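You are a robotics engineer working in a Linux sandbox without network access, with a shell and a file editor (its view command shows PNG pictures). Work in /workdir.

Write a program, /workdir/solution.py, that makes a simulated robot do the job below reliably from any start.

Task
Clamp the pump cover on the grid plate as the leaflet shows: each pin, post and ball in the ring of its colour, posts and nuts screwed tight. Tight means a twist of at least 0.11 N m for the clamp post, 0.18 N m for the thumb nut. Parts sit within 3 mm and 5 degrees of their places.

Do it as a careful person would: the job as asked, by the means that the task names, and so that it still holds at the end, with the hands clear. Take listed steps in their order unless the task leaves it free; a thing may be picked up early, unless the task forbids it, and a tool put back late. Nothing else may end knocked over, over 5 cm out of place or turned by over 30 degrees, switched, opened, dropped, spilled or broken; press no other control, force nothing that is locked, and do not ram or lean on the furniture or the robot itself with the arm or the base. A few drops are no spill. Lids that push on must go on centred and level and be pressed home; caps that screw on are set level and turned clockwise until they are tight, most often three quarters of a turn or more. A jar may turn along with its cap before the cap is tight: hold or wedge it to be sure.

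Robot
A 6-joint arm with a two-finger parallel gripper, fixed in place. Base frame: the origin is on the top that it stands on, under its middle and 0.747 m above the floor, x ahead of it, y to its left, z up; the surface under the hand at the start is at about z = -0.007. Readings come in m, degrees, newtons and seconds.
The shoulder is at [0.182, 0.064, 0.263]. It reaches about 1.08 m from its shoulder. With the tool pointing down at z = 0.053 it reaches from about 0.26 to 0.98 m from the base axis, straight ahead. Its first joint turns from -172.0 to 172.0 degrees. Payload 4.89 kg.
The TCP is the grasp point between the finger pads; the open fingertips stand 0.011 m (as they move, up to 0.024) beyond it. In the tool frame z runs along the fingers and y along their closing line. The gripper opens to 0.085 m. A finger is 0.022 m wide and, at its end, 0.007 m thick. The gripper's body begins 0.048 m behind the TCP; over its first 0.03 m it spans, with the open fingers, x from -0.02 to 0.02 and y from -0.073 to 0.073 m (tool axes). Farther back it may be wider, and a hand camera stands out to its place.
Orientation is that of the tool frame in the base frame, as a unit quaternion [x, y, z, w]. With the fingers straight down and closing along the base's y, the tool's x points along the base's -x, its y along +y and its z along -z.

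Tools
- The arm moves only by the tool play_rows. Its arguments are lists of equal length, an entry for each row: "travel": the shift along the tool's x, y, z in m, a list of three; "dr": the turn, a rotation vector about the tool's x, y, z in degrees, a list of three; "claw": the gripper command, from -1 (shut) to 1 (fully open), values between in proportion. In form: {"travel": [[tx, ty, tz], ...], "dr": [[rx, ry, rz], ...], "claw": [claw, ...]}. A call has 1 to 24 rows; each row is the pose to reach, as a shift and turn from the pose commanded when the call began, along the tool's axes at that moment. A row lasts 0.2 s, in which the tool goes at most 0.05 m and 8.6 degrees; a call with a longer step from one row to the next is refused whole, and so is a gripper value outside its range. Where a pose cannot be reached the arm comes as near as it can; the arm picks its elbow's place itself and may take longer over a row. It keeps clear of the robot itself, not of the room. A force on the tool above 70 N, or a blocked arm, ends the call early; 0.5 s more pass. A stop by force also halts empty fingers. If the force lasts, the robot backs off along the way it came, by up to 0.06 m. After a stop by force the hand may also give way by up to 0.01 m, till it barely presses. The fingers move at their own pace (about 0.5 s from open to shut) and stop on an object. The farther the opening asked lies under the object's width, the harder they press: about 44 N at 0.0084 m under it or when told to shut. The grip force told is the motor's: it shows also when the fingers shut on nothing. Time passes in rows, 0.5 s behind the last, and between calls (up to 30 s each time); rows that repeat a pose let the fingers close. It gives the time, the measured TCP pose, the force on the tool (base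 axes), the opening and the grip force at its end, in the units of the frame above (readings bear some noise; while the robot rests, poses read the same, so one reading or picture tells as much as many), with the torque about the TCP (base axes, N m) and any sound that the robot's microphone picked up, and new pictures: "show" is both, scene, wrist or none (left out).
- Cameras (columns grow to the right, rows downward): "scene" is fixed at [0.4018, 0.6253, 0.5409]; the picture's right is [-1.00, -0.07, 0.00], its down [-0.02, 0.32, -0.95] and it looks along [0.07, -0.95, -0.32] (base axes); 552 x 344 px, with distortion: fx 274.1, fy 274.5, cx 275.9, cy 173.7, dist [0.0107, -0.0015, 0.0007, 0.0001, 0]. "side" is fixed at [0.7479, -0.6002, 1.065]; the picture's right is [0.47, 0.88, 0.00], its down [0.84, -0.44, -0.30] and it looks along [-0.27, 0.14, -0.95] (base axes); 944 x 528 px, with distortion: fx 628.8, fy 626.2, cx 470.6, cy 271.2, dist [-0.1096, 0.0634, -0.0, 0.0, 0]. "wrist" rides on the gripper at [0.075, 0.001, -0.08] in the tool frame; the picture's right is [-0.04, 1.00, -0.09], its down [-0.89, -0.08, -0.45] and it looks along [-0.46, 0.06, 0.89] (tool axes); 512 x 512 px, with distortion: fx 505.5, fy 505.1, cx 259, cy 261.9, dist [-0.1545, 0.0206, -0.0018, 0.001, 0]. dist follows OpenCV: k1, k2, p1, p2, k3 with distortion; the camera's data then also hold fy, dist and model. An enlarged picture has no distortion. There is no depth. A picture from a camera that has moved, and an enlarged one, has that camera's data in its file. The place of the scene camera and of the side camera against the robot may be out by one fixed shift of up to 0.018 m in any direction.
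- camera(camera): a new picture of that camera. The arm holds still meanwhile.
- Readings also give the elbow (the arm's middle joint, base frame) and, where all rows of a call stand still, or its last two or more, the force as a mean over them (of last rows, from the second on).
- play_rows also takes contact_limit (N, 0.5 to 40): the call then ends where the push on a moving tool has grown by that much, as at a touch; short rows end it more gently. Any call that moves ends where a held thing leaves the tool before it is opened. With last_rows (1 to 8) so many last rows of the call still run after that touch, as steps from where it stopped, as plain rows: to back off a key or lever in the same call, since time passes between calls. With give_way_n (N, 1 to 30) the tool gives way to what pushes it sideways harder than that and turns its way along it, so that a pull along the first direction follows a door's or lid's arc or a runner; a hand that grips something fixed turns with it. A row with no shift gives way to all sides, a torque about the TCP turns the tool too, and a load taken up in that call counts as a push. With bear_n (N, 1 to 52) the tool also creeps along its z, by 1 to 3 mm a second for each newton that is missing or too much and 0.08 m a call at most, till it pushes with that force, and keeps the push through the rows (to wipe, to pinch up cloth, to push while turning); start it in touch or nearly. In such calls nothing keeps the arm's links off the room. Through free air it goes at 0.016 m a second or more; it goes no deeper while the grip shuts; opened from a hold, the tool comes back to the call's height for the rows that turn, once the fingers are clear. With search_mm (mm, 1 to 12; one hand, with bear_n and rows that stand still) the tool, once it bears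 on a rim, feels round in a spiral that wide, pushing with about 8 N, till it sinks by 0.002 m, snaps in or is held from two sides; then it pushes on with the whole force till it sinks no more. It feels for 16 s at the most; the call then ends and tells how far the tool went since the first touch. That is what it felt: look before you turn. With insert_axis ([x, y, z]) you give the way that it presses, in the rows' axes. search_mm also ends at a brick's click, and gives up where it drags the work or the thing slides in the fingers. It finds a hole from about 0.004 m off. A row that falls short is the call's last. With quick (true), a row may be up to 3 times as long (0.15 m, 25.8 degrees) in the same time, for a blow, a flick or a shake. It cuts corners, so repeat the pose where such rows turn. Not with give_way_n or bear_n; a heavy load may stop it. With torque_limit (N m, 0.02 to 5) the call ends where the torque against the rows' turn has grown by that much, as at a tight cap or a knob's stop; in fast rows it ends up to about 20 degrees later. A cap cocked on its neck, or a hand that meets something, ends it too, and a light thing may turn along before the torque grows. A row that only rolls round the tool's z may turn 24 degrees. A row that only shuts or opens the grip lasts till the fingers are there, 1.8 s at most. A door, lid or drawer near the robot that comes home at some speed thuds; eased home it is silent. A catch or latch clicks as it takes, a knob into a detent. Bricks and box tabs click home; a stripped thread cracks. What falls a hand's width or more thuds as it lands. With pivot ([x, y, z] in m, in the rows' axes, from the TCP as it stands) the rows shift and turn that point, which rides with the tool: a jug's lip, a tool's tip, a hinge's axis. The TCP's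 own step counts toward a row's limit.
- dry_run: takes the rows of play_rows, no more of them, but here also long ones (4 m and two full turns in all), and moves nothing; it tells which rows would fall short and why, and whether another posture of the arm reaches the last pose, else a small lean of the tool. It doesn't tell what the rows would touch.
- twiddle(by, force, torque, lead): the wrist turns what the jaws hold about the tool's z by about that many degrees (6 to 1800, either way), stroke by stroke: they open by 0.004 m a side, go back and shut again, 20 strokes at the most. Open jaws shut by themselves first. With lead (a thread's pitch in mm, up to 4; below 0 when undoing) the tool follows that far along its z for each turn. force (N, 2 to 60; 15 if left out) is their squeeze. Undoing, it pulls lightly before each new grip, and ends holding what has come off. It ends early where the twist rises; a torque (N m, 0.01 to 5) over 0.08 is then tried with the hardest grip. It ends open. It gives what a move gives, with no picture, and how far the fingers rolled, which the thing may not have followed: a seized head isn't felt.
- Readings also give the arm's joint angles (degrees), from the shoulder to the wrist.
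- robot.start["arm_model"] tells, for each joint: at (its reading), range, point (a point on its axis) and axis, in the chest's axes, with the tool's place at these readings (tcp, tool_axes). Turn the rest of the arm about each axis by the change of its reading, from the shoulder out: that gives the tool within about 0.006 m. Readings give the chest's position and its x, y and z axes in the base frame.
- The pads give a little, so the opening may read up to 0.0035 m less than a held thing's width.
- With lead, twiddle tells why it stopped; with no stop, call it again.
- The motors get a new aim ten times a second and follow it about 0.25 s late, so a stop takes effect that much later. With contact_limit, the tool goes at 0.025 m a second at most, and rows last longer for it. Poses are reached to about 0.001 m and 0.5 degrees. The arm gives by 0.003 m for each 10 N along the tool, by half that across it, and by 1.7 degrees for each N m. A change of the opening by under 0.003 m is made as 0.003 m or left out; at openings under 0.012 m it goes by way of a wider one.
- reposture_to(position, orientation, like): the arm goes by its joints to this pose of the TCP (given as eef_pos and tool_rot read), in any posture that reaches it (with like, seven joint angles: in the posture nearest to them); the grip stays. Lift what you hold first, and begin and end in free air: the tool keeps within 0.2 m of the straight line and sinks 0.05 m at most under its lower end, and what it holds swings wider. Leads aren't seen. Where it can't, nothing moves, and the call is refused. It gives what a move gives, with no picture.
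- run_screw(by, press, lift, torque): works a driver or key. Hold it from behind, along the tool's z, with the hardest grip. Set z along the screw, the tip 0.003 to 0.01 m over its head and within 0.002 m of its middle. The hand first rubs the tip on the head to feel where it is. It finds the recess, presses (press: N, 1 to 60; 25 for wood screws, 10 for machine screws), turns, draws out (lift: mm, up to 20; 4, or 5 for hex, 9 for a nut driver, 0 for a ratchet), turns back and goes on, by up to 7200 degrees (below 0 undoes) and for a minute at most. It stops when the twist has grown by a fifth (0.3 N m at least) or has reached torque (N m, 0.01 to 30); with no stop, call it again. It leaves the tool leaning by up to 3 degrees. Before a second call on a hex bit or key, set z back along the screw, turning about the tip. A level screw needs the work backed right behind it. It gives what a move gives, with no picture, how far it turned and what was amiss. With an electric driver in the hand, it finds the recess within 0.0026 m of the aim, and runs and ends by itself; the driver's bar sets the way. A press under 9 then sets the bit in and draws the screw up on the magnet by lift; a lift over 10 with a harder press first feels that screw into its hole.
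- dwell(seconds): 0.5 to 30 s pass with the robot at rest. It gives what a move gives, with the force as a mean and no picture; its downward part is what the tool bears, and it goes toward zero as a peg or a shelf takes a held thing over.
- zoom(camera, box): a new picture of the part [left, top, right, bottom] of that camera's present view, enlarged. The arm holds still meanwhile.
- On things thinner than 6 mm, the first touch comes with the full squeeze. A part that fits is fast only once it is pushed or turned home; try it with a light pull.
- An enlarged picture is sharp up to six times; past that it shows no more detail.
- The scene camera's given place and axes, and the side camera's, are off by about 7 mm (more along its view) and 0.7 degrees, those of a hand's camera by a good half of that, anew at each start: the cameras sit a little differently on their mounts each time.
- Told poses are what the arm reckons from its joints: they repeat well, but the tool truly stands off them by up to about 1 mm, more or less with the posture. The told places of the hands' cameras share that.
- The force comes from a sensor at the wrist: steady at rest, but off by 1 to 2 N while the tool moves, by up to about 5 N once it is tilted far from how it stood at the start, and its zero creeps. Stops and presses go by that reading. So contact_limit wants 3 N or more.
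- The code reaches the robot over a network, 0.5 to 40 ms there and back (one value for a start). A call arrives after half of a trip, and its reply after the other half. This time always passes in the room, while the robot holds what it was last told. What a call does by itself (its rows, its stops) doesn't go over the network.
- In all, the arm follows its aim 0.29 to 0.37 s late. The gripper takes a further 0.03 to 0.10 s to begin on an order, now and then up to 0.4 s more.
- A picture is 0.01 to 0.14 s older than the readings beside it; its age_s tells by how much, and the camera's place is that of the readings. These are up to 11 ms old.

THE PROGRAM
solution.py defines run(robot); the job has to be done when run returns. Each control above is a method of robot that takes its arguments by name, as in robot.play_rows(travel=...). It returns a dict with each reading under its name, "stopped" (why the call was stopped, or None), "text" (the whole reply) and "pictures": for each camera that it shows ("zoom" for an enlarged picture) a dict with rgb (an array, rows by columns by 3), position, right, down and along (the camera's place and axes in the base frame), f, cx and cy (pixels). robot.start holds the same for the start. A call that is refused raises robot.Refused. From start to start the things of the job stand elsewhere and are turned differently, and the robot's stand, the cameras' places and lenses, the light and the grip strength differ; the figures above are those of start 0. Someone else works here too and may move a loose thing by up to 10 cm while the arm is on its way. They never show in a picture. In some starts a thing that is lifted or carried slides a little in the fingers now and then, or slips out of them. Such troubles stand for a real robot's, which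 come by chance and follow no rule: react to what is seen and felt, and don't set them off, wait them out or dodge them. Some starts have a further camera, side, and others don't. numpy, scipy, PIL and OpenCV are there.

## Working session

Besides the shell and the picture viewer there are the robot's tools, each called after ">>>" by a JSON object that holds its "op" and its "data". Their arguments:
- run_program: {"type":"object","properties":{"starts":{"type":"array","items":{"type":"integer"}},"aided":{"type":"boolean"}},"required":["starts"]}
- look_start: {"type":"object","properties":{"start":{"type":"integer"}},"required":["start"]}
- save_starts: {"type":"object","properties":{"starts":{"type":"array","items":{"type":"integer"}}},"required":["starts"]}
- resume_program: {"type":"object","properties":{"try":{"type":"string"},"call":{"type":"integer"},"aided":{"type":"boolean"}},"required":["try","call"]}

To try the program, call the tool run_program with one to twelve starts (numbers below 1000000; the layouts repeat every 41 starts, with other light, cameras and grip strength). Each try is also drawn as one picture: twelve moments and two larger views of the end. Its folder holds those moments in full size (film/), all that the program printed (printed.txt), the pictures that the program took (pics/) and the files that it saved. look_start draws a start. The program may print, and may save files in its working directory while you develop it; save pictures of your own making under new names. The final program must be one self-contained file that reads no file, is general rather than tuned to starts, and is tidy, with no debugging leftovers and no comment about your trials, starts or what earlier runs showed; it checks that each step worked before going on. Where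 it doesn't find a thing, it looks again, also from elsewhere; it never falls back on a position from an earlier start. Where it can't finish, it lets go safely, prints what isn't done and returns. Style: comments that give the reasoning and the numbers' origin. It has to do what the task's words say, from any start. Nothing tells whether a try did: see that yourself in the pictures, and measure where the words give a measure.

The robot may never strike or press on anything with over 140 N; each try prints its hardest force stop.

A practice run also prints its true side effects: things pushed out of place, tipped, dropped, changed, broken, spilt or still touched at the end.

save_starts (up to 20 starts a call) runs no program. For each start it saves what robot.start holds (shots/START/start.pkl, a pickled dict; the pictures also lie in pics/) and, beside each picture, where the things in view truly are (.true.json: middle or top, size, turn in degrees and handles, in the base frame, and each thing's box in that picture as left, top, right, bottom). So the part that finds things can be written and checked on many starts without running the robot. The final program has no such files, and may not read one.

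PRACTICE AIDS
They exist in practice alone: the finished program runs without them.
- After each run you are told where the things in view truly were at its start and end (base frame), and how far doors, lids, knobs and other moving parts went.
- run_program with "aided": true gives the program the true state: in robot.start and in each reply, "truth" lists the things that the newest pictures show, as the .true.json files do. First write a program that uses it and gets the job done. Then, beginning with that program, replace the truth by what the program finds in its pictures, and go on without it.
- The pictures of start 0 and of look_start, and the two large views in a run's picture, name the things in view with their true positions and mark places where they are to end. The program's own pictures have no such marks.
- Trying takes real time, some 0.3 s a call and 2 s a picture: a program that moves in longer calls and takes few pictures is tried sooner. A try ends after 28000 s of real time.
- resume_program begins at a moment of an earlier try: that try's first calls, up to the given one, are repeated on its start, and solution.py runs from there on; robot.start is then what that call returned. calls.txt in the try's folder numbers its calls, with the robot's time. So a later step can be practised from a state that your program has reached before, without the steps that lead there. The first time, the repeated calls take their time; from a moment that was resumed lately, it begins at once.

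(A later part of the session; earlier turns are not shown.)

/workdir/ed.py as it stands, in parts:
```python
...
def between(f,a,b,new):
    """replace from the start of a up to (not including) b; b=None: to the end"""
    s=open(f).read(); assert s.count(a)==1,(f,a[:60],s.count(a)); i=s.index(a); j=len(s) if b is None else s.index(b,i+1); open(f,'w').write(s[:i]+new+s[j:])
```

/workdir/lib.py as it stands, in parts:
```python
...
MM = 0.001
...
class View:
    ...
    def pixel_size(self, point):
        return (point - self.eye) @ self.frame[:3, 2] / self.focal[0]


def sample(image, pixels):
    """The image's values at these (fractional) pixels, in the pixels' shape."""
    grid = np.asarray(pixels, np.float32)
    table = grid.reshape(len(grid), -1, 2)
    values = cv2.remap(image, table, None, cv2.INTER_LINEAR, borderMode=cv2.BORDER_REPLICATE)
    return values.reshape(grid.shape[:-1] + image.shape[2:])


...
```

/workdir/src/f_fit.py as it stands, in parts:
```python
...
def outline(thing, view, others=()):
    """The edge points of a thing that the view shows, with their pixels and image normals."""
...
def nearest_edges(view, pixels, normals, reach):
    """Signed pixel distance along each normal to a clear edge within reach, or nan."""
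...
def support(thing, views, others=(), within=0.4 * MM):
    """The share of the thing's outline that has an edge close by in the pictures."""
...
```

```bash
cd /workdir && cat src/f_fit.py && cat src/c_view.py && cat dev.py
```

```text
# ----------------------------------------------------------- outline fitting

def blended(view, blur):
    """Brightness and two colour differences; colour counts for more, as shadows don't change it."""
    red, green, blue = np.moveaxis(np.sqrt(view.rgb.astype(np.float32) + 8), 2, 0)
    mix = np.dstack([(red + green + blue) / 3, red - green, (red + green) / 2 - blue])
    return cv2.GaussianBlur(mix, (0, 0), blur)


def edge_image(view):
    """The picture's gradients and their noise level."""
    if "edges" not in view.cache:
        mix = blended(view, 1.3)
        gradient = np.gradient(mix, axis=1), np.gradient(mix, axis=0)
        view.cache["edges"] = *gradient, max(float(np.median(np.linalg.norm(gradient[0], axis=2))), 0.008)
    return view.cache["edges"]


def outline(thing, view, others=()):
    """The edge points of a thing that the view shows, with their pixels and image normals."""
    points, tangents = thing.edges(view.eye)
    shown = ~behind_fingers(view, points)
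    for body in (thing, *(other for other in others if length(other.point() - thing.point()) < 0.2)):
        shown &= ~body.hides(points, view.eye)
    pixels = view.project(points)
    along = view.project(points + tangents * 0.1 * MM) - pixels
    # An edge that points at the eye has no direction in the picture.
    shown &= np.linalg.norm(along, axis=1) > 0.03 * MM / view.pixel_size(points)
    shown &= view.holds(pixels)
    return points[shown], pixels[shown], unit(along[shown, ::-1] * [1, -1])


def nearest_edges(view, pixels, normals, reach):
    """Signed pixel distance along each normal to a clear edge within reach, or nan."""
    across, down, noise = edge_image(view)
    steps = np.arange(-np.ceil(reach) - 1, np.ceil(reach) + 2)
    beside = np.array([-2.0, 0.0, 2.0])[:, None] * (normals[:, ::-1] * [1, -1])[:, None]
    probes = (pixels[:, None] + beside)[:, :, None] + steps[:, None] * normals[:, None, None]
    dx, dy = sample(across, probes).mean(1), sample(down, probes).mean(1)
    nx, ny = normals.T[:, :, None, None]
    strength = np.linalg.norm(dx * nx + dy * ny, axis=2)
    crosswise = np.linalg.norm(dx * ny - dy * nx, axis=2)
    before, here, after = strength[:, :-2], strength[:, 1:-1], strength[:, 2:]
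    peak = (here >= before) & (here > after) & (here > 3 * noise) & (here > 1.7 * crosswise[:, 1:-1])
    merit = peak * np.sqrt(here) * np.exp(-(steps[1:-1] / reach) ** 2)
    pick = np.arange(len(pixels)), merit.argmax(1)
    curve = np.minimum(before[pick] - 2 * here[pick] + after[pick], -1e-9)
    exact = steps[1:-1][pick[1]] + 0.5 * (before[pick] - after[pick]) / curve
    return np.where(merit[pick] > 0, exact, np.nan)


def best_offset(view, pixels, normals, reach):
    """The shift of a whole outline, by up to `reach` pixels, that lays most of it on edges."""
    across, down, noise = edge_image(view)
    steps = np.linspace(-reach, reach, 2 * int(np.clip(reach / 2, 4, 20)) + 1)
    offsets = np.dstack(np.meshgrid(steps, steps))
    probes = offsets.reshape(-1, 1, 2) + pixels
    dx, dy = sample(across, probes), sample(down, probes)
    aligned = ((dx * normals[:, :1] + dy * normals[:, 1:]) ** 2).sum(2)
    total = (dx * dx + dy * dy).sum(2)
    merit = ((aligned / (total + 1e-9)) ** 3 * total / (total + (8 * noise) ** 2)).mean(1)
    merit = cv2.GaussianBlur(merit.reshape(offsets.shape[:2]), (0, 0), 0.7)
    merit *= 1 - 0.1 * (offsets ** 2).sum(2) / reach ** 2
    return offsets.reshape(-1, 2)[merit.argmax()]


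def support(thing, views, others=(), within=0.4 * MM):
    """The share of the thing's outline that has an edge close by in the pictures."""
    hits = [np.zeros(10, bool)]  # so that a barely visible thing earns little
    for view in views:
        points, pixels, normals = outline(thing, view, others)
        if len(points):
            reach = max(1.5, within / view.pixel_size(points[0]))
            hits.append(abs(nearest_edges(view, pixels, normals, reach)) <= reach)
    return float(np.concatenate(hits).mean())


ANY_WAY = (5 * MM,) * 3 + (0.3,) * 3
UPRIGHT = (5 * MM,) * 3 + (1e-5, 1e-5, 0.3)


def refine(thing, views, doubt=2.5 * MM, spread=ANY_WAY, axes=np.eye(3), others=()):
    """Pull a thing's outline onto the edges in the pictures, from up to `doubt` away.

    `spread` tells how far it may be off along and (in radians) about `axes`.  Each picture
    may also slide by about a thousandth of its distance, as the told poses are no truer.
    """
    freedom = np.kron(np.eye(2), axes) * np.array(spread)
    state = np.zeros(6 + 2 * len(views))
    first, pivot, slid = thing, thing.middle, views
    for reach in [*np.geomspace(0.7 * doubt, 0.5 * MM, 6), 0.5 * MM]:
        rows = [np.zeros((0, 2 + len(state)))]
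        for which, view in zip(np.eye(len(views)), slid):
            points, pixels, normals = outline(thing, view, others)
            if not len(points):
                continue
            size = view.pixel_size(pivot)
            offset = best_offset(view, pixels, normals, 1.5 * doubt / size) if thing is first else np.zeros(2)
            miss = nearest_edges(view, pixels + offset, normals, max(2.0, reach / size)) * size
            pull = np.column_stack([((view.project(points + step) - pixels) * normals).sum(1)
                                    for step in np.eye(3) * 1e-5]) * size / 1e-5
            slide = np.kron(which, normals * 0.001 * view.focal * size)
            rows.append(np.column_stack([miss, miss + normals @ offset * size,
                                         np.hstack([pull, np.cross(points - pivot, pull)]) @ freedom, slide]))
        table = np.vstack(rows)
        table = table[np.isfinite(table[:, 0])]
        miss, gap, slope = table[:, 0], table[:, 1], table[:, 2:]
        for _ in range(4):  # reweighted least squares; neighbouring points share their errors
            weight = 1 / (1 + (miss / (0.35 * reach)) ** 2) ** 2 / reach ** 2
            step = np.linalg.solve(slope.T * weight @ slope + np.eye(len(state)), slope.T @ (weight * gap) - state)
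            miss = gap - slope @ step
        state += step
        change = freedom @ state[:6]
        thing = first.at(pose(pivot + change[:3], rotation_matrix(change[3:])) @ pose(-pivot) @ first.frame)
        slid = [view.slid(0.001 * by * view.focal) for view, by in zip(views, state[6:].reshape(-1, 2))]
    thing.support = support(thing, slid, others)
    thing.slide = state[6:]  #DEV
    return thing
# ------------------------------------------------------------------ pictures

def camera_frame(picture):
    axes = np.column_stack([picture["right"], picture["down"], picture["along"]])
    return pose(picture["position"], Rotation.from_matrix(axes).as_matrix())


class View:
    """A picture and the camera that took it."""

    def __init__(self, picture, frame):
        self.rgb = picture["rgb"]
        self.frame = frame
        self.focal = np.array([picture["f"], picture.get("fy", picture["f"])])
        self.centre = np.array([picture["cx"], picture["cy"]])
        self.distortion = np.array(picture.get("dist", np.zeros(5)), float)
        self.tool = self.opening = None  # the hand at that moment, set by Arm
        self.cache = {}  # images worked out from this one

    def slid(self, pixels):
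        other = copy.copy(self)
        other.centre = self.centre + pixels
        return other

    @property
    def eye(self):
        return self.frame[:3, 3]

    def _distort(self, flat):
        k1, k2, p1, p2, k3 = self.distortion
        x, y = flat[..., 0], flat[..., 1]
        # Capped beyond the picture's corners, where the polynomial would fold back.
        r2 = np.minimum(x * x + y * y, 1.3)
        gain = 1 + r2 * (k1 + r2 * (k2 + r2 * k3))
        return np.stack([x * gain + 2 * p1 * x * y + p2 * (r2 + 2 * x * x),
                         y * gain + 2 * p2 * x * y + p1 * (r2 + 2 * y * y)], -1)

    def project(self, points):
        local = apply(inverse(self.frame), points)
        flat = np.clip(local[..., :2] / np.maximum(local[..., 2:], 1e-4), -5, 5)
        return self._distort(flat) * self.focal + self.centre

    def rays(self, pixels):
        seen = (np.asarray(pixels, float) - self.centre) / self.focal
        flat = seen
        for _ in range(12):
            flat = flat + seen - self._distort(flat)
        return unit(np.concatenate([flat, np.ones_like(flat[..., :1])], -1)) @ self.frame[:3, :3].T

    def on_level(self, pixels, z):
        """Where these pixels' rays meet the level plane at height z."""
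        rays = self.rays(pixels)
        return self.eye + rays * (z - self.eye[2]) / np.minimum(rays[..., 2:], -1e-3)

    def holds(self, pixels, border=2):
        size = np.array(self.rgb.shape[1::-1])
        return np.all((pixels >= border) & (pixels <= size - 1 - border), -1)

    def pixel_size(self, point):
        return (point - self.eye) @ self.frame[:3, 2] / self.focal[0]


def sample(image, pixels):
    """The image's values at these (fractional) pixels, in the pixels' shape."""
    grid = np.asarray(pixels, np.float32)
    table = grid.reshape(len(grid), -1, 2)
    values = cv2.remap(image, table, None, cv2.INTER_LINEAR, borderMode=cv2.BORDER_REPLICATE)
    return values.reshape(grid.shape[:-1] + image.shape[2:])


def circle(count):
    angles = np.linspace(0, 2 * np.pi, count, endpoint=False)
    return np.column_stack([np.cos(angles), np.sin(angles), np.zeros(count)])


def log_image(rgb, blur):
    """Logarithmic values make contrast independent of the light; the offset damps dark grain."""
    return np.log(cv2.GaussianBlur(rgb.astype(np.float32), (0, 0), blur) + 12.0)


def meeting_point(eyes, rays):
    """The point nearest to these lines of sight (the last axis but one counts the lines)."""
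    across = np.eye(3) - rays[..., :, None] * rays[..., None, :]
    return np.linalg.solve(across.sum(-3) + 1e-9 * np.eye(3), (across @ eyes[..., None]).sum(-3))[..., 0]


def tints(view):
    """Each pixel's colour as a complex number: its angle is the hue, its size the strength.

    The white balance changes from picture to picture, so the grey of table and plate is taken as zero.
    """
    if "tints" not in view.cache:
        tint = log_image(view.rgb, 0.8) @ np.exp(2j * np.pi * np.arange(3) / 3)
        palest = tint[abs(tint) <= max(0.35, np.percentile(abs(tint), 20))]
        tint -= np.median(palest.real) + 1j * np.median(palest.imag)
        view.cache["tints"] = np.dstack([tint.real, tint.imag]).astype(np.float32)
    return view.cache["tints"]


def tint_at(view, points):
    return sample(tints(view), view.project(points)) @ np.array([1, 1j])
import pickle, time, traceback
DBG = {}
np.set_printoptions(suppress=True, precision=4, linewidth=200)
def dbg(*a):
    if DBG.get('echo'): print(*a)
    else:
        with open('log.txt', 'a') as f: print(*a, file=f)
def keep(name, thing):
    if not DBG.get('echo'): pickle.dump(plain(thing), open(name + '.pkl', 'wb'))
def plain(t):
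    if isinstance(t, (list, tuple)): return [plain(x) for x in t]
    if isinstance(t, dict): return {k: plain(v) for k, v in t.items()}
    if type(t).__name__ in ('View', 'Plate'): return {'__cls': type(t).__name__, **{k: v for k, v in t.__dict__.items() if not k.startswith('_') and k != 'cache'}}
    return t
def revive(t):
    if isinstance(t, list): return [revive(x) for x in t]
    if isinstance(t, dict):
        if '__cls' in t:
            o = object.__new__(globals()[t['__cls']]); o.__dict__.update(t); o.cache = {}; return o
        return {k: revive(v) for k, v in t.items()}
    return t
def load(f): return revive(pickle.load(open(f, 'rb')))
def overlay(view, things, others=()):
    im = np.ascontiguousarray(view.rgb[..., ::-1]).copy()
    for t in things:
        for u in outline(t, view, others)[1]:
            cv2.circle(im, (int(u[0] * 16), int(u[1] * 16)), 20, (255, 0, 255), -1, cv2.LINE_AA, 4)
    return im
T0 = time.time()
def snap(name, views, things, others=()):
    DBG['n'] = DBG.get('n', 0) + 1
    cv2.imwrite(f"o{DBG['n']:03d}_{name.replace(' ', '_')}.jpg", np.hstack([overlay(view, things, others) for view in views]))
    keep(f"o{DBG['n']:03d}", [views, [(t.kind, t.frame, t.scale) for t in things], [(t.kind, t.frame, t.scale) for t in others]])
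def tell(t):
    return f"#{DBG.get('n', 0)} {t.kind} o={np.round(t.frame[:3,3]*1000,1)} tilt={angle_between(t.axis,UP):.1f} yaw={bearing(t.frame[:3,0]) if t.axis[2] > 0.95 else bearing(t.axis):.1f} sup={t.support:.2f}"
def from_truth(t, scale):
    kind = {'clamp post': 'red post', 'tooling ball': 'ball', 'thumb nut': 'nut', 'pump cover': 'cover', 'pin holder': 'holder'}.get(t['name'], t['name'])
    th = Thing(kind, turn('z', t['yaw']) @ turn('y', t['tilt']), scale)
    return th.at(moved(th.frame, np.array(t['centre']) - th.middle))
def trace(r, options={}):
    odd = [l for l in r['text'].split('\n') if not l.startswith(('chest', 'elbow', 'joint', 'tool_rot', 'time', 'eef', 'ft_', 'grasp', 'opening', 'mean force'))]
    odd = ' | '.join(odd).replace("the force on the tool changed by as much as was asked; the commanded pose now lies on the row's line, as far along as the tool got", 'CONTACT').replace('; the commanded pose is now the measured one', '')
    if odd or options: dbg(f"    [{r['time_s']:.0f}s]", {k: v for k, v in options.items() if k != 'insert_axis'}, np.round(np.array(r['eef_pos']) * 1000, 1), 'F', r.get('mean force', r['ft_force']), 'op', r['opening'], odd)
def resumed(robot):
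    """lets Arm start from the middle of a try"""
    robot.start['pictures'] = robot.camera(camera='wrist')['pictures']
```

```bash
cd /workdir && cat src/a_head.py src/b_arm.py
```

```text
"""Clamp the pump cover on the grid plate, in the order of the leaflet.

The hand camera does all the seeing.  It first finds the plate, whose hole grid
also calibrates the camera's mount and gives the size of the kit.  A survey then
maps the loose parts and whatever stands tall enough to be in the arm's way.
Each part is measured on the table, again in the fingers and once more in its
seat, by fitting its outline to enlarged pictures.

Lengths are in metres and angles in degrees; poses are 4 x 4 matrices in the
base frame unless their name says otherwise.
"""
import collections
import contextlib
import copy
import functools
import itertools
import math

import cv2
import numpy as np
from scipy import ndimage
from scipy.optimize import least_squares
from scipy.spatial import Delaunay, cKDTree
from scipy.spatial.distance import cdist
from scipy.spatial.transform import Rotation

MM = 0.001
UP = np.array([0.0, 0.0, 1.0])


class Setback(Exception):
    """A step did not work out; it may be tried again from a fresh look."""


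# ------------------------------------------------------------------ geometry

def unit(v):
    v = np.asarray(v, float)
    return v / np.maximum(np.linalg.norm(v, axis=-1, keepdims=True), 1e-12)


def length(v):
    return float(np.linalg.norm(v))


def pose(position=(0, 0, 0), axes=np.eye(3)):
    result = np.eye(4)
    result[:3, :3], result[:3, 3] = axes, position
    return result


def shift(x=0.0, y=0.0, z=0.0):
    return pose((x, y, z))


def turn(axis, degrees):
    """The pose that turns about one of the axes 'x', 'y' and 'z'."""
    i, j = {"x": (1, 2), "y": (2, 0), "z": (0, 1)}[axis]
    c, s = np.cos(np.radians(degrees)), np.sin(np.radians(degrees))
    result = np.eye(4)
    result[i, i], result[i, j], result[j, i], result[j, j] = c, -s, s, c
    return result


def inverse(frame):
    return pose(-frame[:3, :3].T @ frame[:3, 3], frame[:3, :3].T)


def apply(frame, points):
    return np.asarray(points, float) @ frame[:3, :3].T + frame[:3, 3]


def moved(frame, offset):
    """The same pose, shifted in the base frame."""
    return pose(frame[:3, 3] + offset, frame[:3, :3])


def rotation_matrix(radians):
    return cv2.Rodrigues(np.asarray(radians, float))[0]


def rotation_vector(axes):
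    return Rotation.from_matrix(axes).as_rotvec(degrees=True)


def angle_between(a, b):
    return float(np.degrees(np.arccos(np.clip(unit(a) @ unit(b), -1, 1))))


def bearing(v):
    return float(np.degrees(np.arctan2(v[1], v[0])))


def heading(degrees):
    return turn("z", degrees)[:3, 0]


def wrapped(degrees):
    return (degrees + 180.0) % 360.0 - 180.0


def frame_along(origin, z_axis):
    """A frame with this z axis and a level y axis."""
    z_axis = unit(z_axis)
    y_axis = np.cross(UP, z_axis)
    y_axis = unit(y_axis) if length(y_axis) > 1e-6 else np.array([0.0, 1.0, 0.0])
    return pose(origin, np.column_stack([np.cross(y_axis, z_axis), y_axis, z_axis]))


def raised(frame, height):
    return moved(frame, height * UP)


def line_of_poses(start, end, step=40 * MM, swing=7.5):
    """Poses from start (left out) to end, spaced within what one row may do."""
    offset = end[:3, 3] - start[:3, 3]
    spin = rotation_vector(start[:3, :3].T @ end[:3, :3])
    count = max(1, int(np.ceil(max(length(offset) / step, length(spin) / swing))))
    return [pose(start[:3, 3] + k * offset, start[:3, :3] @ rotation_matrix(np.radians(k * spin)))
            for k in np.arange(1, count + 1) / count]
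# ----------------------------------------------------------------------- arm

# The joint angles, the arm's centre line from shoulder to wrist, and the degrees left before
# a joint's end or a singular posture (below zero: out of reach).
Posture = collections.namedtuple("Posture", "angles line slack")


class Kinematics:
    """Closed-form kinematics of the arm, elbow up, measured from its arm_model."""

    def __init__(self, start):
        model = start["arm_model"]
        joints = [0, 1, 3, 4, 5, 6]  # the model's third joint is a dummy
        points = np.array(model["point"])[joints]
        axes = unit(np.array(model["axis"])[joints])
        self.limits = np.array(model["range"])[joints]
        self.limits[0] = (-111, 111)  # farther round, the forearm meets the pole on the robot's slab
        self.shoulder = np.array(start["chest position"]) + points[0]
        self.upper_arm = length(np.cross(points[2] - points[1], axes[1]))
        self.forearm = length(np.cross(points[3] - points[2], axes[1]))
        self.side_step = (points[4] - points[0]) @ axes[1]
        self.wrist_step = abs((points[5] - points[4]) @ axes[4])
        self.hand = (np.array(model["tcp"]) - points[4]) @ axes[5]

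    def solve(self, tool):
        x_axis, z_axis = tool[:3, 0], tool[:3, 2]
        wrist = tool[:3, 3] - self.hand * z_axis - self.shoulder
        askew = np.arcsin(self.side_step / max(length(wrist[:2]), self.side_step))
        pan = np.arctan2(wrist[1], wrist[0]) - askew
        out = np.array([np.cos(pan), np.sin(pan), 0.0])
        side = np.array([-out[1], out[0], 0.0])
        pitch = np.arctan2(-z_axis @ out, -z_axis[2])
        link = np.cos(pitch) * out - np.sin(pitch) * UP
        fore_end = wrist - self.wrist_step * link - self.side_step * side
        a, b = self.upper_arm, self.forearm
        cosine = np.clip((fore_end @ fore_end - a * a - b * b) / (2 * a * b), -1, 1)
        elbow = np.arccos(cosine)
        lift = np.arctan2(fore_end @ out, fore_end[2]) - np.arctan2(b * np.sin(elbow), a + b * cosine)
        angles = np.degrees([pan, lift, elbow, lift + elbow - pitch, np.arccos(-z_axis @ side),
                             np.arctan2(link @ tool[:3, 1], -link @ x_axis)])
        elbow_point, step = a * (np.sin(lift) * out + np.cos(lift) * UP), self.side_step * side
        line = [step, elbow_point + step, elbow_point, fore_end, fore_end + step, wrist]
        ends = min((angles - self.limits[:, 0]).min(), (self.limits[:, 1] - angles).min())
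        slack = min(ends - 5, angles[2] - 14, 72 - abs(angles[4] - 90), 60 - np.degrees(askew))
        return Posture(angles, self.shoulder + np.array(line), slack)

    @staticmethod
    def tool_axes(angles):
        pan, lift, elbow, bend, sway, roll = angles
        return (turn("z", pan) @ turn("y", lift + elbow - bend) @ turn("x", sway - 90)
                @ turn("y", 180) @ turn("z", roll))[:3, :3]


FULL_OPENING = 85 * MM
SHUT = 0.0


def finger_reach(opening):
    """How far the fingertips stand beyond the TCP; they swing on an arc as they shut."""
    return float(np.interp(opening / MM, [22, 43, 64, 85], [24.0, 22.4, 18.2, 11.1])) * MM


class Arm:
    """Moves the tool to poses in the base frame and takes the hand camera's pictures."""

    ROWS = 24  # the most that one call takes

    def __init__(self, robot):
        self.robot = robot
        self.kinematics = Kinematics(robot.start)
        self.reading = robot.start
        self.gap = FULL_OPENING  # the opening asked
        self.lens = robot.start["pictures"]["wrist"]
        self.told_mount = inverse(self.tool) @ camera_frame(self.lens)
        self.mount_error = np.eye(4)

    @property
    def tool(self):
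        return pose(self.reading["eef_pos"], Rotation.from_quat(self.reading["tool_rot"]).as_matrix())

    @property
    def opening(self):
        return self.reading["opening"]

    @property
    def force(self):
        return np.array(self.reading.get("mean force", self.reading["ft_force"]))

    @property
    def twist(self):
        """The torque against a clockwise turn about the vertical."""
        return self.reading["ft_torque"][2]

    @property
    def mount(self):
        return self.told_mount @ self.mount_error

    def _rows(self, origin, poses):
        steps = [inverse(origin) @ p for p in poses]
        claw = float(np.clip(2 * self.gap / FULL_OPENING - 1, -1, 1))
        return dict(travel=[s[:3, 3].tolist() for s in steps],
                    dr=[rotation_vector(s[:3, :3]).tolist() for s in steps],
                    claw=[claw] * len(steps))

    def follow(self, poses, **options):
        """Play one row for each pose; tells whether all of them ran.

        The rows count from the measured pose, so each move makes up for what the last one missed.
        """
        origin = self.tool
        for first in range(0, len(poses), self.ROWS):
            batch = poses[first:first + self.ROWS]
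            rows = self._rows(origin, batch)
            # Near its own body the arm may have to swerve; ask first, as it would swerve blindly.
            cramped = any(length(p[:2, 3]) < 0.4 or self.kinematics.solve(p).slack < 3 for p in batch)
            if cramped and "fall short" in self.robot.dry_run(**rows)["text"]:
                dbg('dry', self.robot.dry_run(**rows)["text"][:200])  #DEV
                return False
            self.reading = self.robot.play_rows(**rows, **options)
            trace(self.reading, options)  #DEV
            if self.reading["stopped"] or "out of reach" in self.reading["text"]:
                return False
            origin = batch[-1]
        return True

    def move(self, goal, step=40 * MM, rest=0, **options):
        """Go in a straight line, then stand for `rest` rows."""
        return self.follow(line_of_poses(self.tool, goal, step) + [goal] * rest, **options)

    def rise(self, height):
        """Go straight up, then swing forward if the arm stands too far round to start a route from."""
        self.move(raised(self.tool, max(0.0, height - self.tool[2, 3])))
        axis, pan = self.kinematics.shoulder, self.kinematics.solve(self.tool).angles[0]
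        swing = np.clip(pan, -100, 100) - pan
        self.follow([pose(axis) @ turn("z", by) @ pose(-axis) @ self.tool
                     for by in np.linspace(0, swing, 1 + int(np.ceil(abs(swing) / 2)))[1:]])

    def stand(self, rows=2, **options):
        return self.follow([self.tool] * rows, **options)

    def set_gap(self, gap):
        self.gap = gap
        self.stand()

    def twiddle(self, degrees, torque, lead):
        """Turn what is between the jaws; 20 N of squeeze is plenty until the thread tightens."""
        self.reading = self.robot.twiddle(by=float(degrees), force=20, torque=torque, lead=float(lead))
        trace(self.reading, dict(by=degrees))  #DEV
        return self.reading

    def view_from(self, tool):
        """The camera as it would stand at this tool pose, to project with."""
        return View(self.lens, tool @ self.mount)

    def _view(self, picture):
        view = View(picture, camera_frame(picture) @ self.mount_error)
        view.tool, view.opening = view.frame @ inverse(self.mount), self.opening
        return view

    def picture(self):
        return self._view(self.robot.camera(camera="wrist")["pictures"]["wrist"])

    def close_up(self, points):
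        """An enlarged picture that holds these points; six times is as sharp as it gets."""
        pixels = self.view_from(self.tool).project(points)
        size = np.array(self.lens["rgb"].shape[1::-1])
        side = int(np.clip(np.ptp(pixels, axis=0).max(), size.min() / 6, size.min()))
        middle = (pixels.min(0) + pixels.max(0)) / 2
        left, top = np.clip(middle - side / 2, 0, size - side).astype(int).tolist()
        reply = self.robot.zoom(camera="wrist", box=[left, top, left + side, top + side])
        return self._view(reply["pictures"]["zoom"])
```

```bash
cd /workdir && for k in ball "rest pin" "locating pin" cover "clamp arm" nut "red post" "green post"; do echo "$k: $(grep -h "^inspect #[0-9]* $k " runs/02[6-9]_*/log.txt runs/03*/log.txt | sed 's/.*sup=\([0-9.]*\).*/\1/' | sort -n | head -14 | tr '\n' ' ')"; done; cat src/e_shapes.py | sed -n 1,110p
```

```text
ball: 0.51 0.63 0.70 0.76 0.76 0.76 0.77 0.77 0.77 0.77 0.78 0.78 0.79 0.80 
rest pin: 0.88 0.89 0.91 0.92 0.92 0.92 0.92 0.93 0.93 0.94 0.94 0.94 0.94 0.94 
locating pin: 0.80 0.84 0.85 0.85 0.86 0.86 0.87 0.87 0.88 0.88 0.88 0.88 0.89 0.89 
cover: 0.72 0.77 0.78 0.79 0.81 0.81 0.81 0.81 0.82 0.82 0.82 0.83 0.83 0.83 
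clamp arm: 0.77 0.78 0.79 0.79 0.80 0.80 0.81 0.81 0.81 0.82 0.82 0.82 0.82 0.83 
nut: 0.76 0.77 0.78 0.78 0.78 0.79 0.79 0.79 0.79 0.80 0.80 0.80 0.80 0.80 
red post: 0.78 0.79 0.79 0.79 0.79 0.79 0.80 0.80 0.80 0.80 0.80 0.80 0.81 0.81 
green post: 0.68 0.72 0.73 0.78 0.79 0.80 0.80 0.81 0.81 0.81 0.81 0.81 0.81 0.81 
# -------------------------------------------------------------------- shapes
# A shape is a list of solids, in millimetres at the kit's nominal size.  Each
# solid gives the edges that it may show to an eye, as points with tangents, and
# the distance of points from it (negative inside).

EDGE_SPACING = 1.5


def rim(radius, z, x=0.0, y=0.0):
    spokes = circle(max(12, int(2 * np.pi * radius / EDGE_SPACING)))
    return np.hstack([spokes * radius + (x, y, z), np.cross(UP, spokes)])


def stroke(start, end):
    start, end = np.array(start, float), np.array(end, float)
    count = max(1, int(length(end - start) / EDGE_SPACING))
    points = start + (np.arange(count)[:, None] + 0.5) / count * (end - start)
    return np.hstack([points, np.tile(unit(end - start), (count, 1))])


def outside_by(excess):
    """Signed distance from the amounts by which a point exceeds a solid along each axis."""
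    return np.sqrt((np.maximum(excess, 0) ** 2).sum(-1)) + np.minimum(excess.max(-1), 0)


class Cylinder:
    def __init__(self, radius, bottom, top, bevel=0.0, bore=0.0):
        self.radius, self.bottom, self.top, self.bevel = radius, bottom, top, bevel
        self.rims = [rim(radius, bottom), rim(radius, top - bevel)]
        if bevel:
            self.rims.append(rim(radius - bevel, top))
        if bore:
            self.rims += [rim(bore, bottom), rim(bore, top)]

    def edges(self, eye):
        result = list(self.rims)
        away = np.hypot(eye[0], eye[1])
        if away > self.radius:
            for sign in (-1, 1):
                x, y, _ = self.radius * heading(bearing(eye) + sign * np.degrees(np.arccos(self.radius / away)))
                result.append(stroke((x, y, self.bottom), (x, y, self.top - self.bevel)))
        return result

    def distance(self, points):
        x, y, z = np.moveaxis(points, -1, 0)
        radial, above = np.hypot(x, y) - self.radius, z - self.top
        plain = outside_by(np.stack([radial, np.maximum(above, self.bottom - z)], -1))
        return np.maximum(plain, (radial + above + self.bevel) / np.sqrt(2)) if self.bevel else plain


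class Sphere:
    def __init__(self, radius, z):
        self.radius, self.middle = radius, z * UP

    def edges(self, eye):
        sine = min(self.radius / length(eye - self.middle), 0.9)
        facing = frame_along(self.middle, eye - self.middle)
        ring = rim(self.radius * np.sqrt(1 - sine ** 2), self.radius * sine)
        return [np.hstack([apply(facing, ring[:, :3]), ring[:, 3:] @ facing[:3, :3].T])]

    def distance(self, points):
        return np.linalg.norm(points - self.middle, axis=-1) - self.radius


class Block:
    def __init__(self, xs, ys, zs, holes=()):
        spans = np.array([xs, ys, zs], float)
        self.middle, self.half = spans.mean(1), np.ptp(spans, axis=1) / 2
        corners = np.array(list(itertools.product(*spans)))
        self.lines = [stroke(a, b) for a, b in itertools.combinations(corners, 2) if (a != b).sum() == 1]
        self.lines += [rim(radius, z, x, y) for x, y, radius in holes for z in zs]

    def edges(self, eye):
        return self.lines

    def distance(self, points):
        return outside_by(abs(points - self.middle) - self.half)


@functools.lru_cache(maxsize=None)
def hull_of(solid):
    edges = np.vstack([edge for eye in 1000 * np.eye(3) for edge in solid.edges(eye)])
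    return np.unique(edges[:, :3], axis=0)


# Measured on enlarged pictures of the parts.  A part's origin is the middle of the
# face that it rests on when fitted, with z up.  A clamp arm's x runs from its hole
# to its nose; the cover's x runs through its two holes and y to its wide side.
SPIGOT = Cylinder(5, -11, 0)
POST = [Cylinder(10.85, 0, 34), Cylinder(4.4, -8, 0), Cylinder(3.6, 34, 52, bevel=0.7)]
SHAPES = {
    "red post": POST,
    "green post": POST,
    "locating pin": [Cylinder(9, 0.2, 22, bevel=0.5), SPIGOT, Cylinder(4, 22, 32, bevel=2.2)],
    "rest pin": [Cylinder(9, 0.2, 22, bevel=2), SPIGOT],
    "ball": [Cylinder(9, 0.2, 22, bevel=2), SPIGOT, Cylinder(3.6, 22, 34), Sphere(9.4, 41.7)],
    "nut": [Cylinder(12.65, 7, 19, bevel=0.7, bore=4.9), Cylinder(8, 0, 7, bore=4.9)],
    "clamp arm": [Block((-10.8, 53.8), (-9.8, 9.8), (0.1, 9.9), [(0, 0, 4.6)])],
    "cover": [Block((-47.9, 47.9), (-14.9, 38.8), (0, 12), [(-30, 0, 4.6), (30, 0, 4.6), (0, 16, 9.2)]),
              Cylinder(16, 12, 28, bevel=0.8, bore=9.8)],
    "plate": [Block((-112, 112), (-82, 82), (-14, 0)),
              Block((112, 134), (-11.5, 11.5), (-14, -10)), Block((119, 129), (-5, 5), (-10, -7)),
              Block((-134, -112), (-11.5, 11.5), (-14, -10)), Block((-129, -119), (-5, 5), (-10, -7))],
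    "holder": [Block((-80, 80), (-52, 52), (0, 18), [(x, y, 5.7) for x in (-55, 0, 55) for y in (-30, 30)])],
}
ROUND = ("red post", "green post", "locating pin", "rest pin", "ball", "nut")
# The ways to lay each kind on the table, the handiest first; from 40 degrees a clamp arm falls flat.
RESTS = {kind: [np.eye(4), turn("y", 90)] for kind in ROUND}
RESTS.update({"red post": [turn("y", 90)], "green post": [turn("y", 90)],
              "clamp arm": [turn("x", tilt) for tilt in (0, 40, 90)],
```

```bash
cd /workdir && cat src/j_grip.py src/g_room.py
```

```text
# --------------------------------------------------------------------- grips

# A place to grip a part, in mm: the jaws close along the frame's y. They meet a long face or
# flank there, or just a spot.
Handle = collections.namedtuple("Handle", "frame width cost spot")
Grip = collections.namedtuple("Grip", "tool width cost")
Transfer = collections.namedtuple("Transfer", "grip gap target")
MAKESHIFT = 130  # the cost of a grip that is good enough only to move a part on the table


def round_handles(z, width, cost=0, spot=False):
    return [Handle(shift(z=z) @ turn("z", spin), width, cost, spot) for spin in range(0, 360, 15)]


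def flat_handles(frame, width, cost, spot=False):
    return [Handle(frame @ turn("z", spin), width, cost, spot) for spin in (0, 180)]


def end_handles(bottom, top):
    """By its two ends, for a part that lies so close to something that no finger fits beside it."""
    return flat_handles(shift(z=(bottom + top) / 2) @ turn("x", 90), top - bottom, MAKESHIFT + 60, spot=True)


POST_HANDLES = (round_handles(20, 21.7) + round_handles(28, 21.7, 25) + round_handles(12, 21.7, MAKESHIFT)
                + round_handles(5, 21.7, MAKESHIFT + 20) + end_handles(-8, 52))
PIN_HANDLES = round_handles(15.5, 18.2) + round_handles(6, 18.2, MAKESHIFT)
HANDLES = {
    "red post": POST_HANDLES,
    "green post": POST_HANDLES,
    "locating pin": PIN_HANDLES + end_handles(-11, 32),
    "rest pin": PIN_HANDLES + end_handles(-11, 22),
    "ball": PIN_HANDLES + round_handles(41.7, 18.8, MAKESHIFT + 40, spot=True) + end_handles(-11, 51),
    "nut": round_handles(14, 25.3) + end_handles(0, 19),
    "clamp arm": [*(h for x in (19, 9, 29, 39) for h in flat_handles(shift(x, 0, 5), 19.6, abs(x - 19))),
                  *(h for x in (-6, 1, 49) for h in flat_handles(shift(x, 0, 5), 19.6, MAKESHIFT)),
                  *flat_handles(shift(21.5, 0, 5) @ turn("x", 90), 9.8, MAKESHIFT + 40),
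                  *(h for y in (0, -6, 6)
                    for h in flat_handles(shift(21.5, y, 5) @ turn("z", 90), 64.6, MAKESHIFT + 2 * abs(y)))],
    "cover": [*round_handles(21.5, 32),
              *(h for x in (0, -35, 35) for h in flat_handles(shift(x, 12, 6), 53.7, MAKESHIFT))],
}
LEAST_ROOM = 0.8 * MM
# How carefully a grip keeps off its neighbours: the margin round them and the jaws' spare opening.
ROOMY, SNUG, TIGHT = (4 * MM, 12 * MM), (1.5 * MM, 8 * MM), (0.0, 5 * MM)


def tilt_of(tool):
    return math.degrees(math.acos(max(-1.0, min(1.0, -tool[2, 2]))))


def tilt_cost(tool):
    """Squared, so that the quarter turn of a lying part is shared evenly between picking and placing."""
    return tilt_of(tool) ** 2 / 60


def grips_on(part):
    """All the ways to take hold of a part from above, the best first."""
    grips = []
    for handle, lean in itertools.product(HANDLES[part.kind], range(0, 360, 15)):
        axes = (part.frame @ handle.frame @ turn("y", lean))[:3, :3]
        across, closing, along = abs(axes[2])
        if axes[2, 2] > -0.45 or closing > 0.35:  # the hand leans 63 degrees at most, the jaws 20
            continue
        width = handle.width * MM * part.scale
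        tool = pose(part.point(*handle.frame[:3, 3]), axes) @ shift(z=6 * MM - finger_reach(width))
        cost = handle.cost + tilt_cost(tool) + 100 * closing
        if handle.spot:  # it has to stay 3.5 mm within the pads, which are 22 mm wide
            grips += [Grip(tool @ shift(aside * MM, 0, -back * MM), width, cost + abs(aside) + 4 * back)
                      for aside in (0, -7, 7) for back in (0, 2.5)]
            continue
        # The fingertips go 6 mm past the handle, or less where the table is in the way;
        # the bite is how far their lowest corner then reaches below the handle.
        full = 6 * along + 11 * across
        upward = unit(UP - axes[2, 1] * axes[:, 1])  # along the pads, so the part stays midway between them
        grips += [Grip(moved(tool, (full - bite) * MM * upward), width, cost + 0.4 * (full - bite) ** 2)
                  for bite in {full, *(min(full, less) for less in (8.5, 7, 5, 3))}]
    return sorted(grips, key=lambda grip: grip.cost)


def screwing_grips(part):
    """Grips from straight above, all the way round."""
    return [grip for grip in grips_on(part) if grip.cost < 0.01]


def plan_transfer(bench, part, targets, care, makeshift=False, suits=lambda target: True):
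    """The best grip that takes the part to one of the target poses that suits, or None.

    Targets are pairs of a thing and a cost.
    """
    margin, spare = care
    here = bench.space(margin, bench.others(part), [part])
    options = {target: (extra, bench.space(margin, bench.others(part), [target])) for target, extra in targets}

    def strain(space, tool, width):
        """What speaks against this pose of the hand: inf if it doesn't fit, also a hand's breadth higher."""
        stages = (tool, width + spare), (tool, width + 3 * MM), (raised(tool, 0.07), width + spare)
        if any(space.room(*stage) < LEAST_ROOM for stage in stages):
            return np.inf
        cramp = max(0.0, -space.upper_arm_room(tool) / MM)
        return max(0.0, 20 - space.kinematics.solve(tool).slack) + (cramp ** 2 / 4 if cramp < 35 else np.inf)

    best, lowest = None, np.inf
    for grip in grips_on(part):
        cheapest = min((extra for extra, _ in options.values()), default=np.inf)
        if grip.cost + cheapest >= lowest or grip.cost >= MAKESHIFT and not makeshift:
            break
        failures = sum(np.allclose(tried, grip.tool, atol=0.3) and length((tried - grip.tool)[:3, 3]) < 0.025
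                       for tried in bench.failed_grips)
        cost = grip.cost + 60 * failures + strain(here, grip.tool, grip.width)
        if failures >= 2 or cost >= lowest:
            continue
        hold = inverse(part.frame) @ grip.tool
        for target, (extra, there) in list(options.items()):
            tool = target.frame @ hold
            # With the camera on the upper side it looks along the part, and judges its aim best.
            total = cost + extra + tilt_cost(tool) + 5 * (1 - tool[2, 0])
            if total >= lowest or tilt_of(tool) > 63:
                continue
            total += strain(there, tool, grip.width)
            if total < lowest and suits(target):
                best, lowest = Transfer(grip, grip.width + spare, target), total
            elif total < lowest:
                del options[target]
    return best


def seat_targets(seat):
    """The poses to put a part in; a clamp arm goes a degree against the way that its nut will drag it."""
    spins = range(0, 360, 15) if seat.kind in ROUND else [1 if seat.kind == "clamp arm" else 0]
    return [(seat.at(seat.frame @ turn("z", spin)), 0) for spin in spins]


def parking_places(bench, part):
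    """Poses for a part on clear stretches of the table in easy reach, with their costs."""
    plate = bench.plate
    x, y = np.meshgrid(np.arange(-0.4, 0.4, 0.02), np.arange(-0.24, 0.24, 0.02))
    places = apply(plate.frame, np.column_stack([x.ravel(), y.ravel(), 0 * x.ravel()]))
    places = places[Delaunay(np.array(bench.ground)[:, :2]).find_simplex(places[:, :2]) >= 0]
    places[:, 2] = plate.table
    fences = np.array(bench.screens + fences_of(bench.others(part))
                      + [fence(spot[None]) for spot in bench.unexplained])
    free = np.array([clearance(as_balls(place[None]), fences) for place in places])
    awkward = np.maximum(abs(np.linalg.norm(places, axis=1) - 0.6) - 0.17, 0)
    costs = 1000 * np.maximum(0.07 - free, 0) + 500 * awkward + 40 * np.linalg.norm(places - part.middle, axis=1)
    chosen = []
    for index in np.argsort(costs):
        if len(chosen) < 3 and all(length(places[index] - places[other]) > 0.06 for other in chosen):
            chosen.append(index)
    # The second rest serves to turn a part over; the fingers' corners then reach up to 5 mm below it.
    rests = zip(RESTS[part.kind], (0, 5 * MM, 0), (0, 80, 160))
    targets = []
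    for index, (rest, lift, extra), yaw in itertools.product(chosen, rests, range(0, 360, 30)):
        attitude = turn("z", yaw) @ rest
        if part.kind in ROUND and abs(part.axis[2]) > 0.9 > rest[2, 2]:  # from on end it may tip to any side
            attitude = attitude @ turn("z", -yaw) @ turn("y", 180 * (part.axis[2] < 0))
        targets.append((part.at(attitude).resting(places[index], plate.table + lift), costs[index] + extra))
    return [(target, cost) for target, cost in targets if clearance(as_balls(target.skeleton), fences) > 10 * MM]
# ---------------------------------------------------------------- free space
# Obstacles are convex fences of planes, and the arm is a cloud of balls.

def fence(points, yaw=0.0, slope=45.0, margin=0.0):
    """Planes round the points, as rows of normal and offset; the margin widens them sideways.

    No plane faces down, so a hand that is clear of a fence can always leave straight up.
    """
    level = apply(turn("z", yaw), circle(12))
    normals = np.vstack([level, level * np.cos(np.radians(slope)) + UP * np.sin(np.radians(slope)), UP])
    offsets = (points @ normals.T).max(0) + margin * np.linalg.norm(normals[:, :2], axis=1)
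    return np.column_stack([normals, offsets])


def fences_of(things, margin=0.0):
    return [fence(hull, bearing(thing.frame[:3, 1]), margin=margin) for thing in things for hull in thing.hulls]


def behind_fence(planes, points, eye):
    """Which points the fence hides from the eye."""
    start, end = points @ planes[:, :3].T - planes[:, 3], planes[:, :3] @ eye - planes[:, 3]
    crossing = start / (start - end + 1e-12)
    enter = np.where(start > end, crossing, 0).max(-1, initial=0)
    leave = np.where(start < end, crossing, 1).min(-1, initial=1)
    return enter < leave


def clearance(balls, fences):
    """The least room between the balls (x, y, z, radius) and the fences."""
    beyond = balls[:, :3] @ fences[..., :3].reshape(-1, 3).T - fences[..., 3].ravel()
    return float((beyond.reshape(len(balls), len(fences), -1).max(2).min(1) - balls[:, 3]).min())


def box_points(xs, ys, zs, spacing=np.inf):
    sides = [np.linspace(low, high, 2 + int((high - low) / spacing)) for low, high in (xs, ys, zs)]
    return np.stack(np.meshgrid(*sides), -1).reshape(-1, 3)


def as_balls(points, radius=0.0):
    return np.column_stack([points, np.full(len(points), radius)])


@functools.lru_cache(maxsize=None)
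def hand_balls(opening):
    """The hand in the tool frame; its outline was measured, in mm, on the fixed cameras' pictures."""
    half, tip = opening / 2 / MM, finger_reach(opening) / MM
    finger = np.vstack([
        as_balls(box_points((-11, 11), (half, half + 7), (tip - 3, tip), 4)),
        as_balls(box_points((-11, 11), (half, half + 13), (tip - 38, tip - 6), 7)),
        *[as_balls(np.linspace((x, half + 17, tip - 50), (x, 58, -68), 4), 16) for x in (-6, 6)]])
    body = [(0, y, z, 24) for y in (-26, 0, 26) for z in (-72, -95)]
    body += [(0, 0, z, 48) for z in (-135, -170, -205)]
    body += [(80, 0, -100, 32), (50, 0, -110, 26), (-38, 0, -103, 32)]  # camera, bracket, plug
    return np.vstack([finger, finger * [1, -1, 1, 1], body]) * MM


# The robot's own parts, measured on pictures, and the berth that its hand keeps from the
# centre lines of its column and upper arm, as dry_run tells it.
LINK_RADIUS = 60 * MM
SLAB = fence(box_points((-0.12, 0.152), (-0.217, 0.133), (0.0, 0.102)))
OWN_BERTH = 96 * MM
SHOULDER_SWEEP = 0.225  # how far the shoulder's housing swings out from the column's axis
HIGH = 0.38  # a tool height that clears the leaflet's stand, about 0.3 tall, before it is mapped
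TRAVEL_ROOM = 12 * MM  # the arm cuts corners at speed


class Space:
    """Tells where the arm has room, and finds ways between poses."""

    def __init__(self, kinematics, table, fences):
        self.kinematics = kinematics
        table_top = fence(box_points((-2, 2), (-2, 2), (table, table)))
        self.fences = np.array([table_top, *fences])

    def room(self, tool, opening, load=None, leeway=0.0):
        """Clearance of arm, hand and load (points in the tool frame); -inf if out of reach.

        A way may use `leeway` (0 to 1) of the reserve that a goal keeps from the arm's own limits.
        """
        posture = self.kinematics.solve(tool)
        if posture.slack < -4 * leeway:
            return -np.inf
        line, hand = posture.line, hand_balls(round(opening, 3))
        if load is not None:
            hand = np.vstack([hand, as_balls(load)])
        hand = np.column_stack([apply(tool, hand[:, :3]), hand[:, 3]])
        balls = np.vstack([hand, as_balls(np.linspace(line[2:-1], line[3:], 7).reshape(-1, 3), LINK_RADIUS)])
        own = np.linspace([self.kinematics.shoulder * (1, 1, 0), line[0]], [self.kinematics.shoulder, line[1]], 12)
        if (cdist(hand[:, :3], own.reshape(-1, 3)).min(1) - hand[:, 3]).min() < OWN_BERTH - 8 * MM * leeway:
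            return -np.inf
        return clearance(balls, self.fences)

    def upper_arm_room(self, tool):
        """Clearance of the upper arm, which sinks to the leaflet's height as the arm stretches.

        Its tube is 1 cm slimmer than a joint and the fence 1 cm wider than the sheet, so a grip
        that cannot be had otherwise may go a little under zero.
        """
        line = self.kinematics.solve(tool).line
        return clearance(as_balls(np.linspace(line[0], line[1], 10)[2:], LINK_RADIUS), self.fences)

    def glide(self, start, end, bulge):
        """Poses along a line or a bow; the hand turns as its joints do, so that none runs out."""
        first, last = (self.kinematics.solve(tool).angles for tool in (start, end))
        offset = end[:3, 3] - start[:3, 3]
        aside = bulge * unit(np.cross(UP, offset))
        poses = [start]
        for k in np.linspace(0, 1, 2 + int(max(length(offset) / (35 * MM), abs(last - first)[3:].max() / 7)))[1:]:
            poses += line_of_poses(poses[-1], pose(start[:3, 3] + k * offset + np.sin(np.pi * k) * aside,
                                                   self.kinematics.tool_axes(first + k * (last - first))))
        return poses

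    def route(self, start, goal, opening, load=None):
        """Up, across and down again, no higher than needed: what slips out should not fall far."""
        def clear(tools):
            return all(self.room(tool, opening, load, leeway=1) > TRAVEL_ROOM and self.upper_arm_room(tool) > least
                       for tool in tools)

        least = min(0.0, self.upper_arm_room(start), self.upper_arm_room(goal)) - 2 * MM
        for height, bulge in itertools.product(np.arange(0.05, 0.5, 0.015), (0.0, 0.06, -0.06)):
            over_start, over_goal = (raised(tool, max(0.0, height - tool[2, 3])) for tool in (start, goal))
            if clear([over_start, over_goal]) and clear(across := self.glide(over_start, over_goal, bulge)):
                return line_of_poses(start, over_start, 20 * MM) + across + line_of_poses(over_goal, goal, 20 * MM)
        return None
```

```bash
cd /workdir && export OMP_NUM_THREADS=1 OPENBLAS_NUM_THREADS=1 && python3 - <<'E'
from ed import *
between('src/f_fit.py','def support(','ANY_WAY =','''def support(thing, views, others=(), within=0.4 * MM):
    """The share of the thing's outline that has an edge close by in the pictures.

    Where bright metal or a white ring has burnt the picture out, a missing edge counts only half.
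    """
    found, sought = 0, 10  # so that a barely visible thing earns little
    for view in views:
        points, pixels, normals = outline(thing, view, others)
        if len(points):
            reach = max(1.5, within / view.pixel_size(points[0]))
            hits = abs(nearest_edges(view, pixels, normals, reach)) <= reach
            burnt = sample(view.rgb, pixels).min(1) > 240
            found, sought = found + hits.sum(), sought + len(hits) - (burnt & ~hits).sum() / 2
    return float(found / sought)


''')
E
cat ed.py; sed -n 60,85p src/f_fit.py
```

```text
def sub(f,a,b):
    s=open(f).read(); assert s.count(a)==1,(f,a[:60],s.count(a)); open(f,'w').write(s.replace(a,b))
def between(f,a,b,new):
    """replace from the start of a up to (not including) b; b=None: to the end"""
    s=open(f).read(); assert s.count(a)==1,(f,a[:60],s.count(a)); i=s.index(a); j=len(s) if b is None else s.index(b,i+1); open(f,'w').write(s[:i]+new+s[j:])
    total = (dx * dx + dy * dy).sum(2)
    merit = ((aligned / (total + 1e-9)) ** 3 * total / (total + (8 * noise) ** 2)).mean(1)
    merit = cv2.GaussianBlur(merit.reshape(offsets.shape[:2]), (0, 0), 0.7)
    merit *= 1 - 0.1 * (offsets ** 2).sum(2) / reach ** 2
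    return offsets.reshape(-1, 2)[merit.argmax()]


def support(thing, views, others=(), within=0.4 * MM):
    """The share of the thing's outline that has an edge close by in the pictures.

    Where bright metal or a white ring has burnt the picture out, a missing edge counts only half.
    """
    found, sought = 0, 10  # so that a barely visible thing earns little
    for view in views:
        points, pixels, normals = outline(thing, view, others)
        if len(points):
            reach = max(1.5, within / view.pixel_size(points[0]))
            hits = abs(nearest_edges(view, pixels, normals, reach)) <= reach
            burnt = sample(view.rgb, pixels).min(1) > 240
            found, sought = found + hits.sum(), sought + len(hits) - (burnt & ~hits).sum() / 2
    return float(found / sought)


ANY_WAY = (5 * MM,) * 3 + (0.3,) * 3
UPRIGHT = (5 * MM,) * 3 + (1e-5, 1e-5, 0.3)
```

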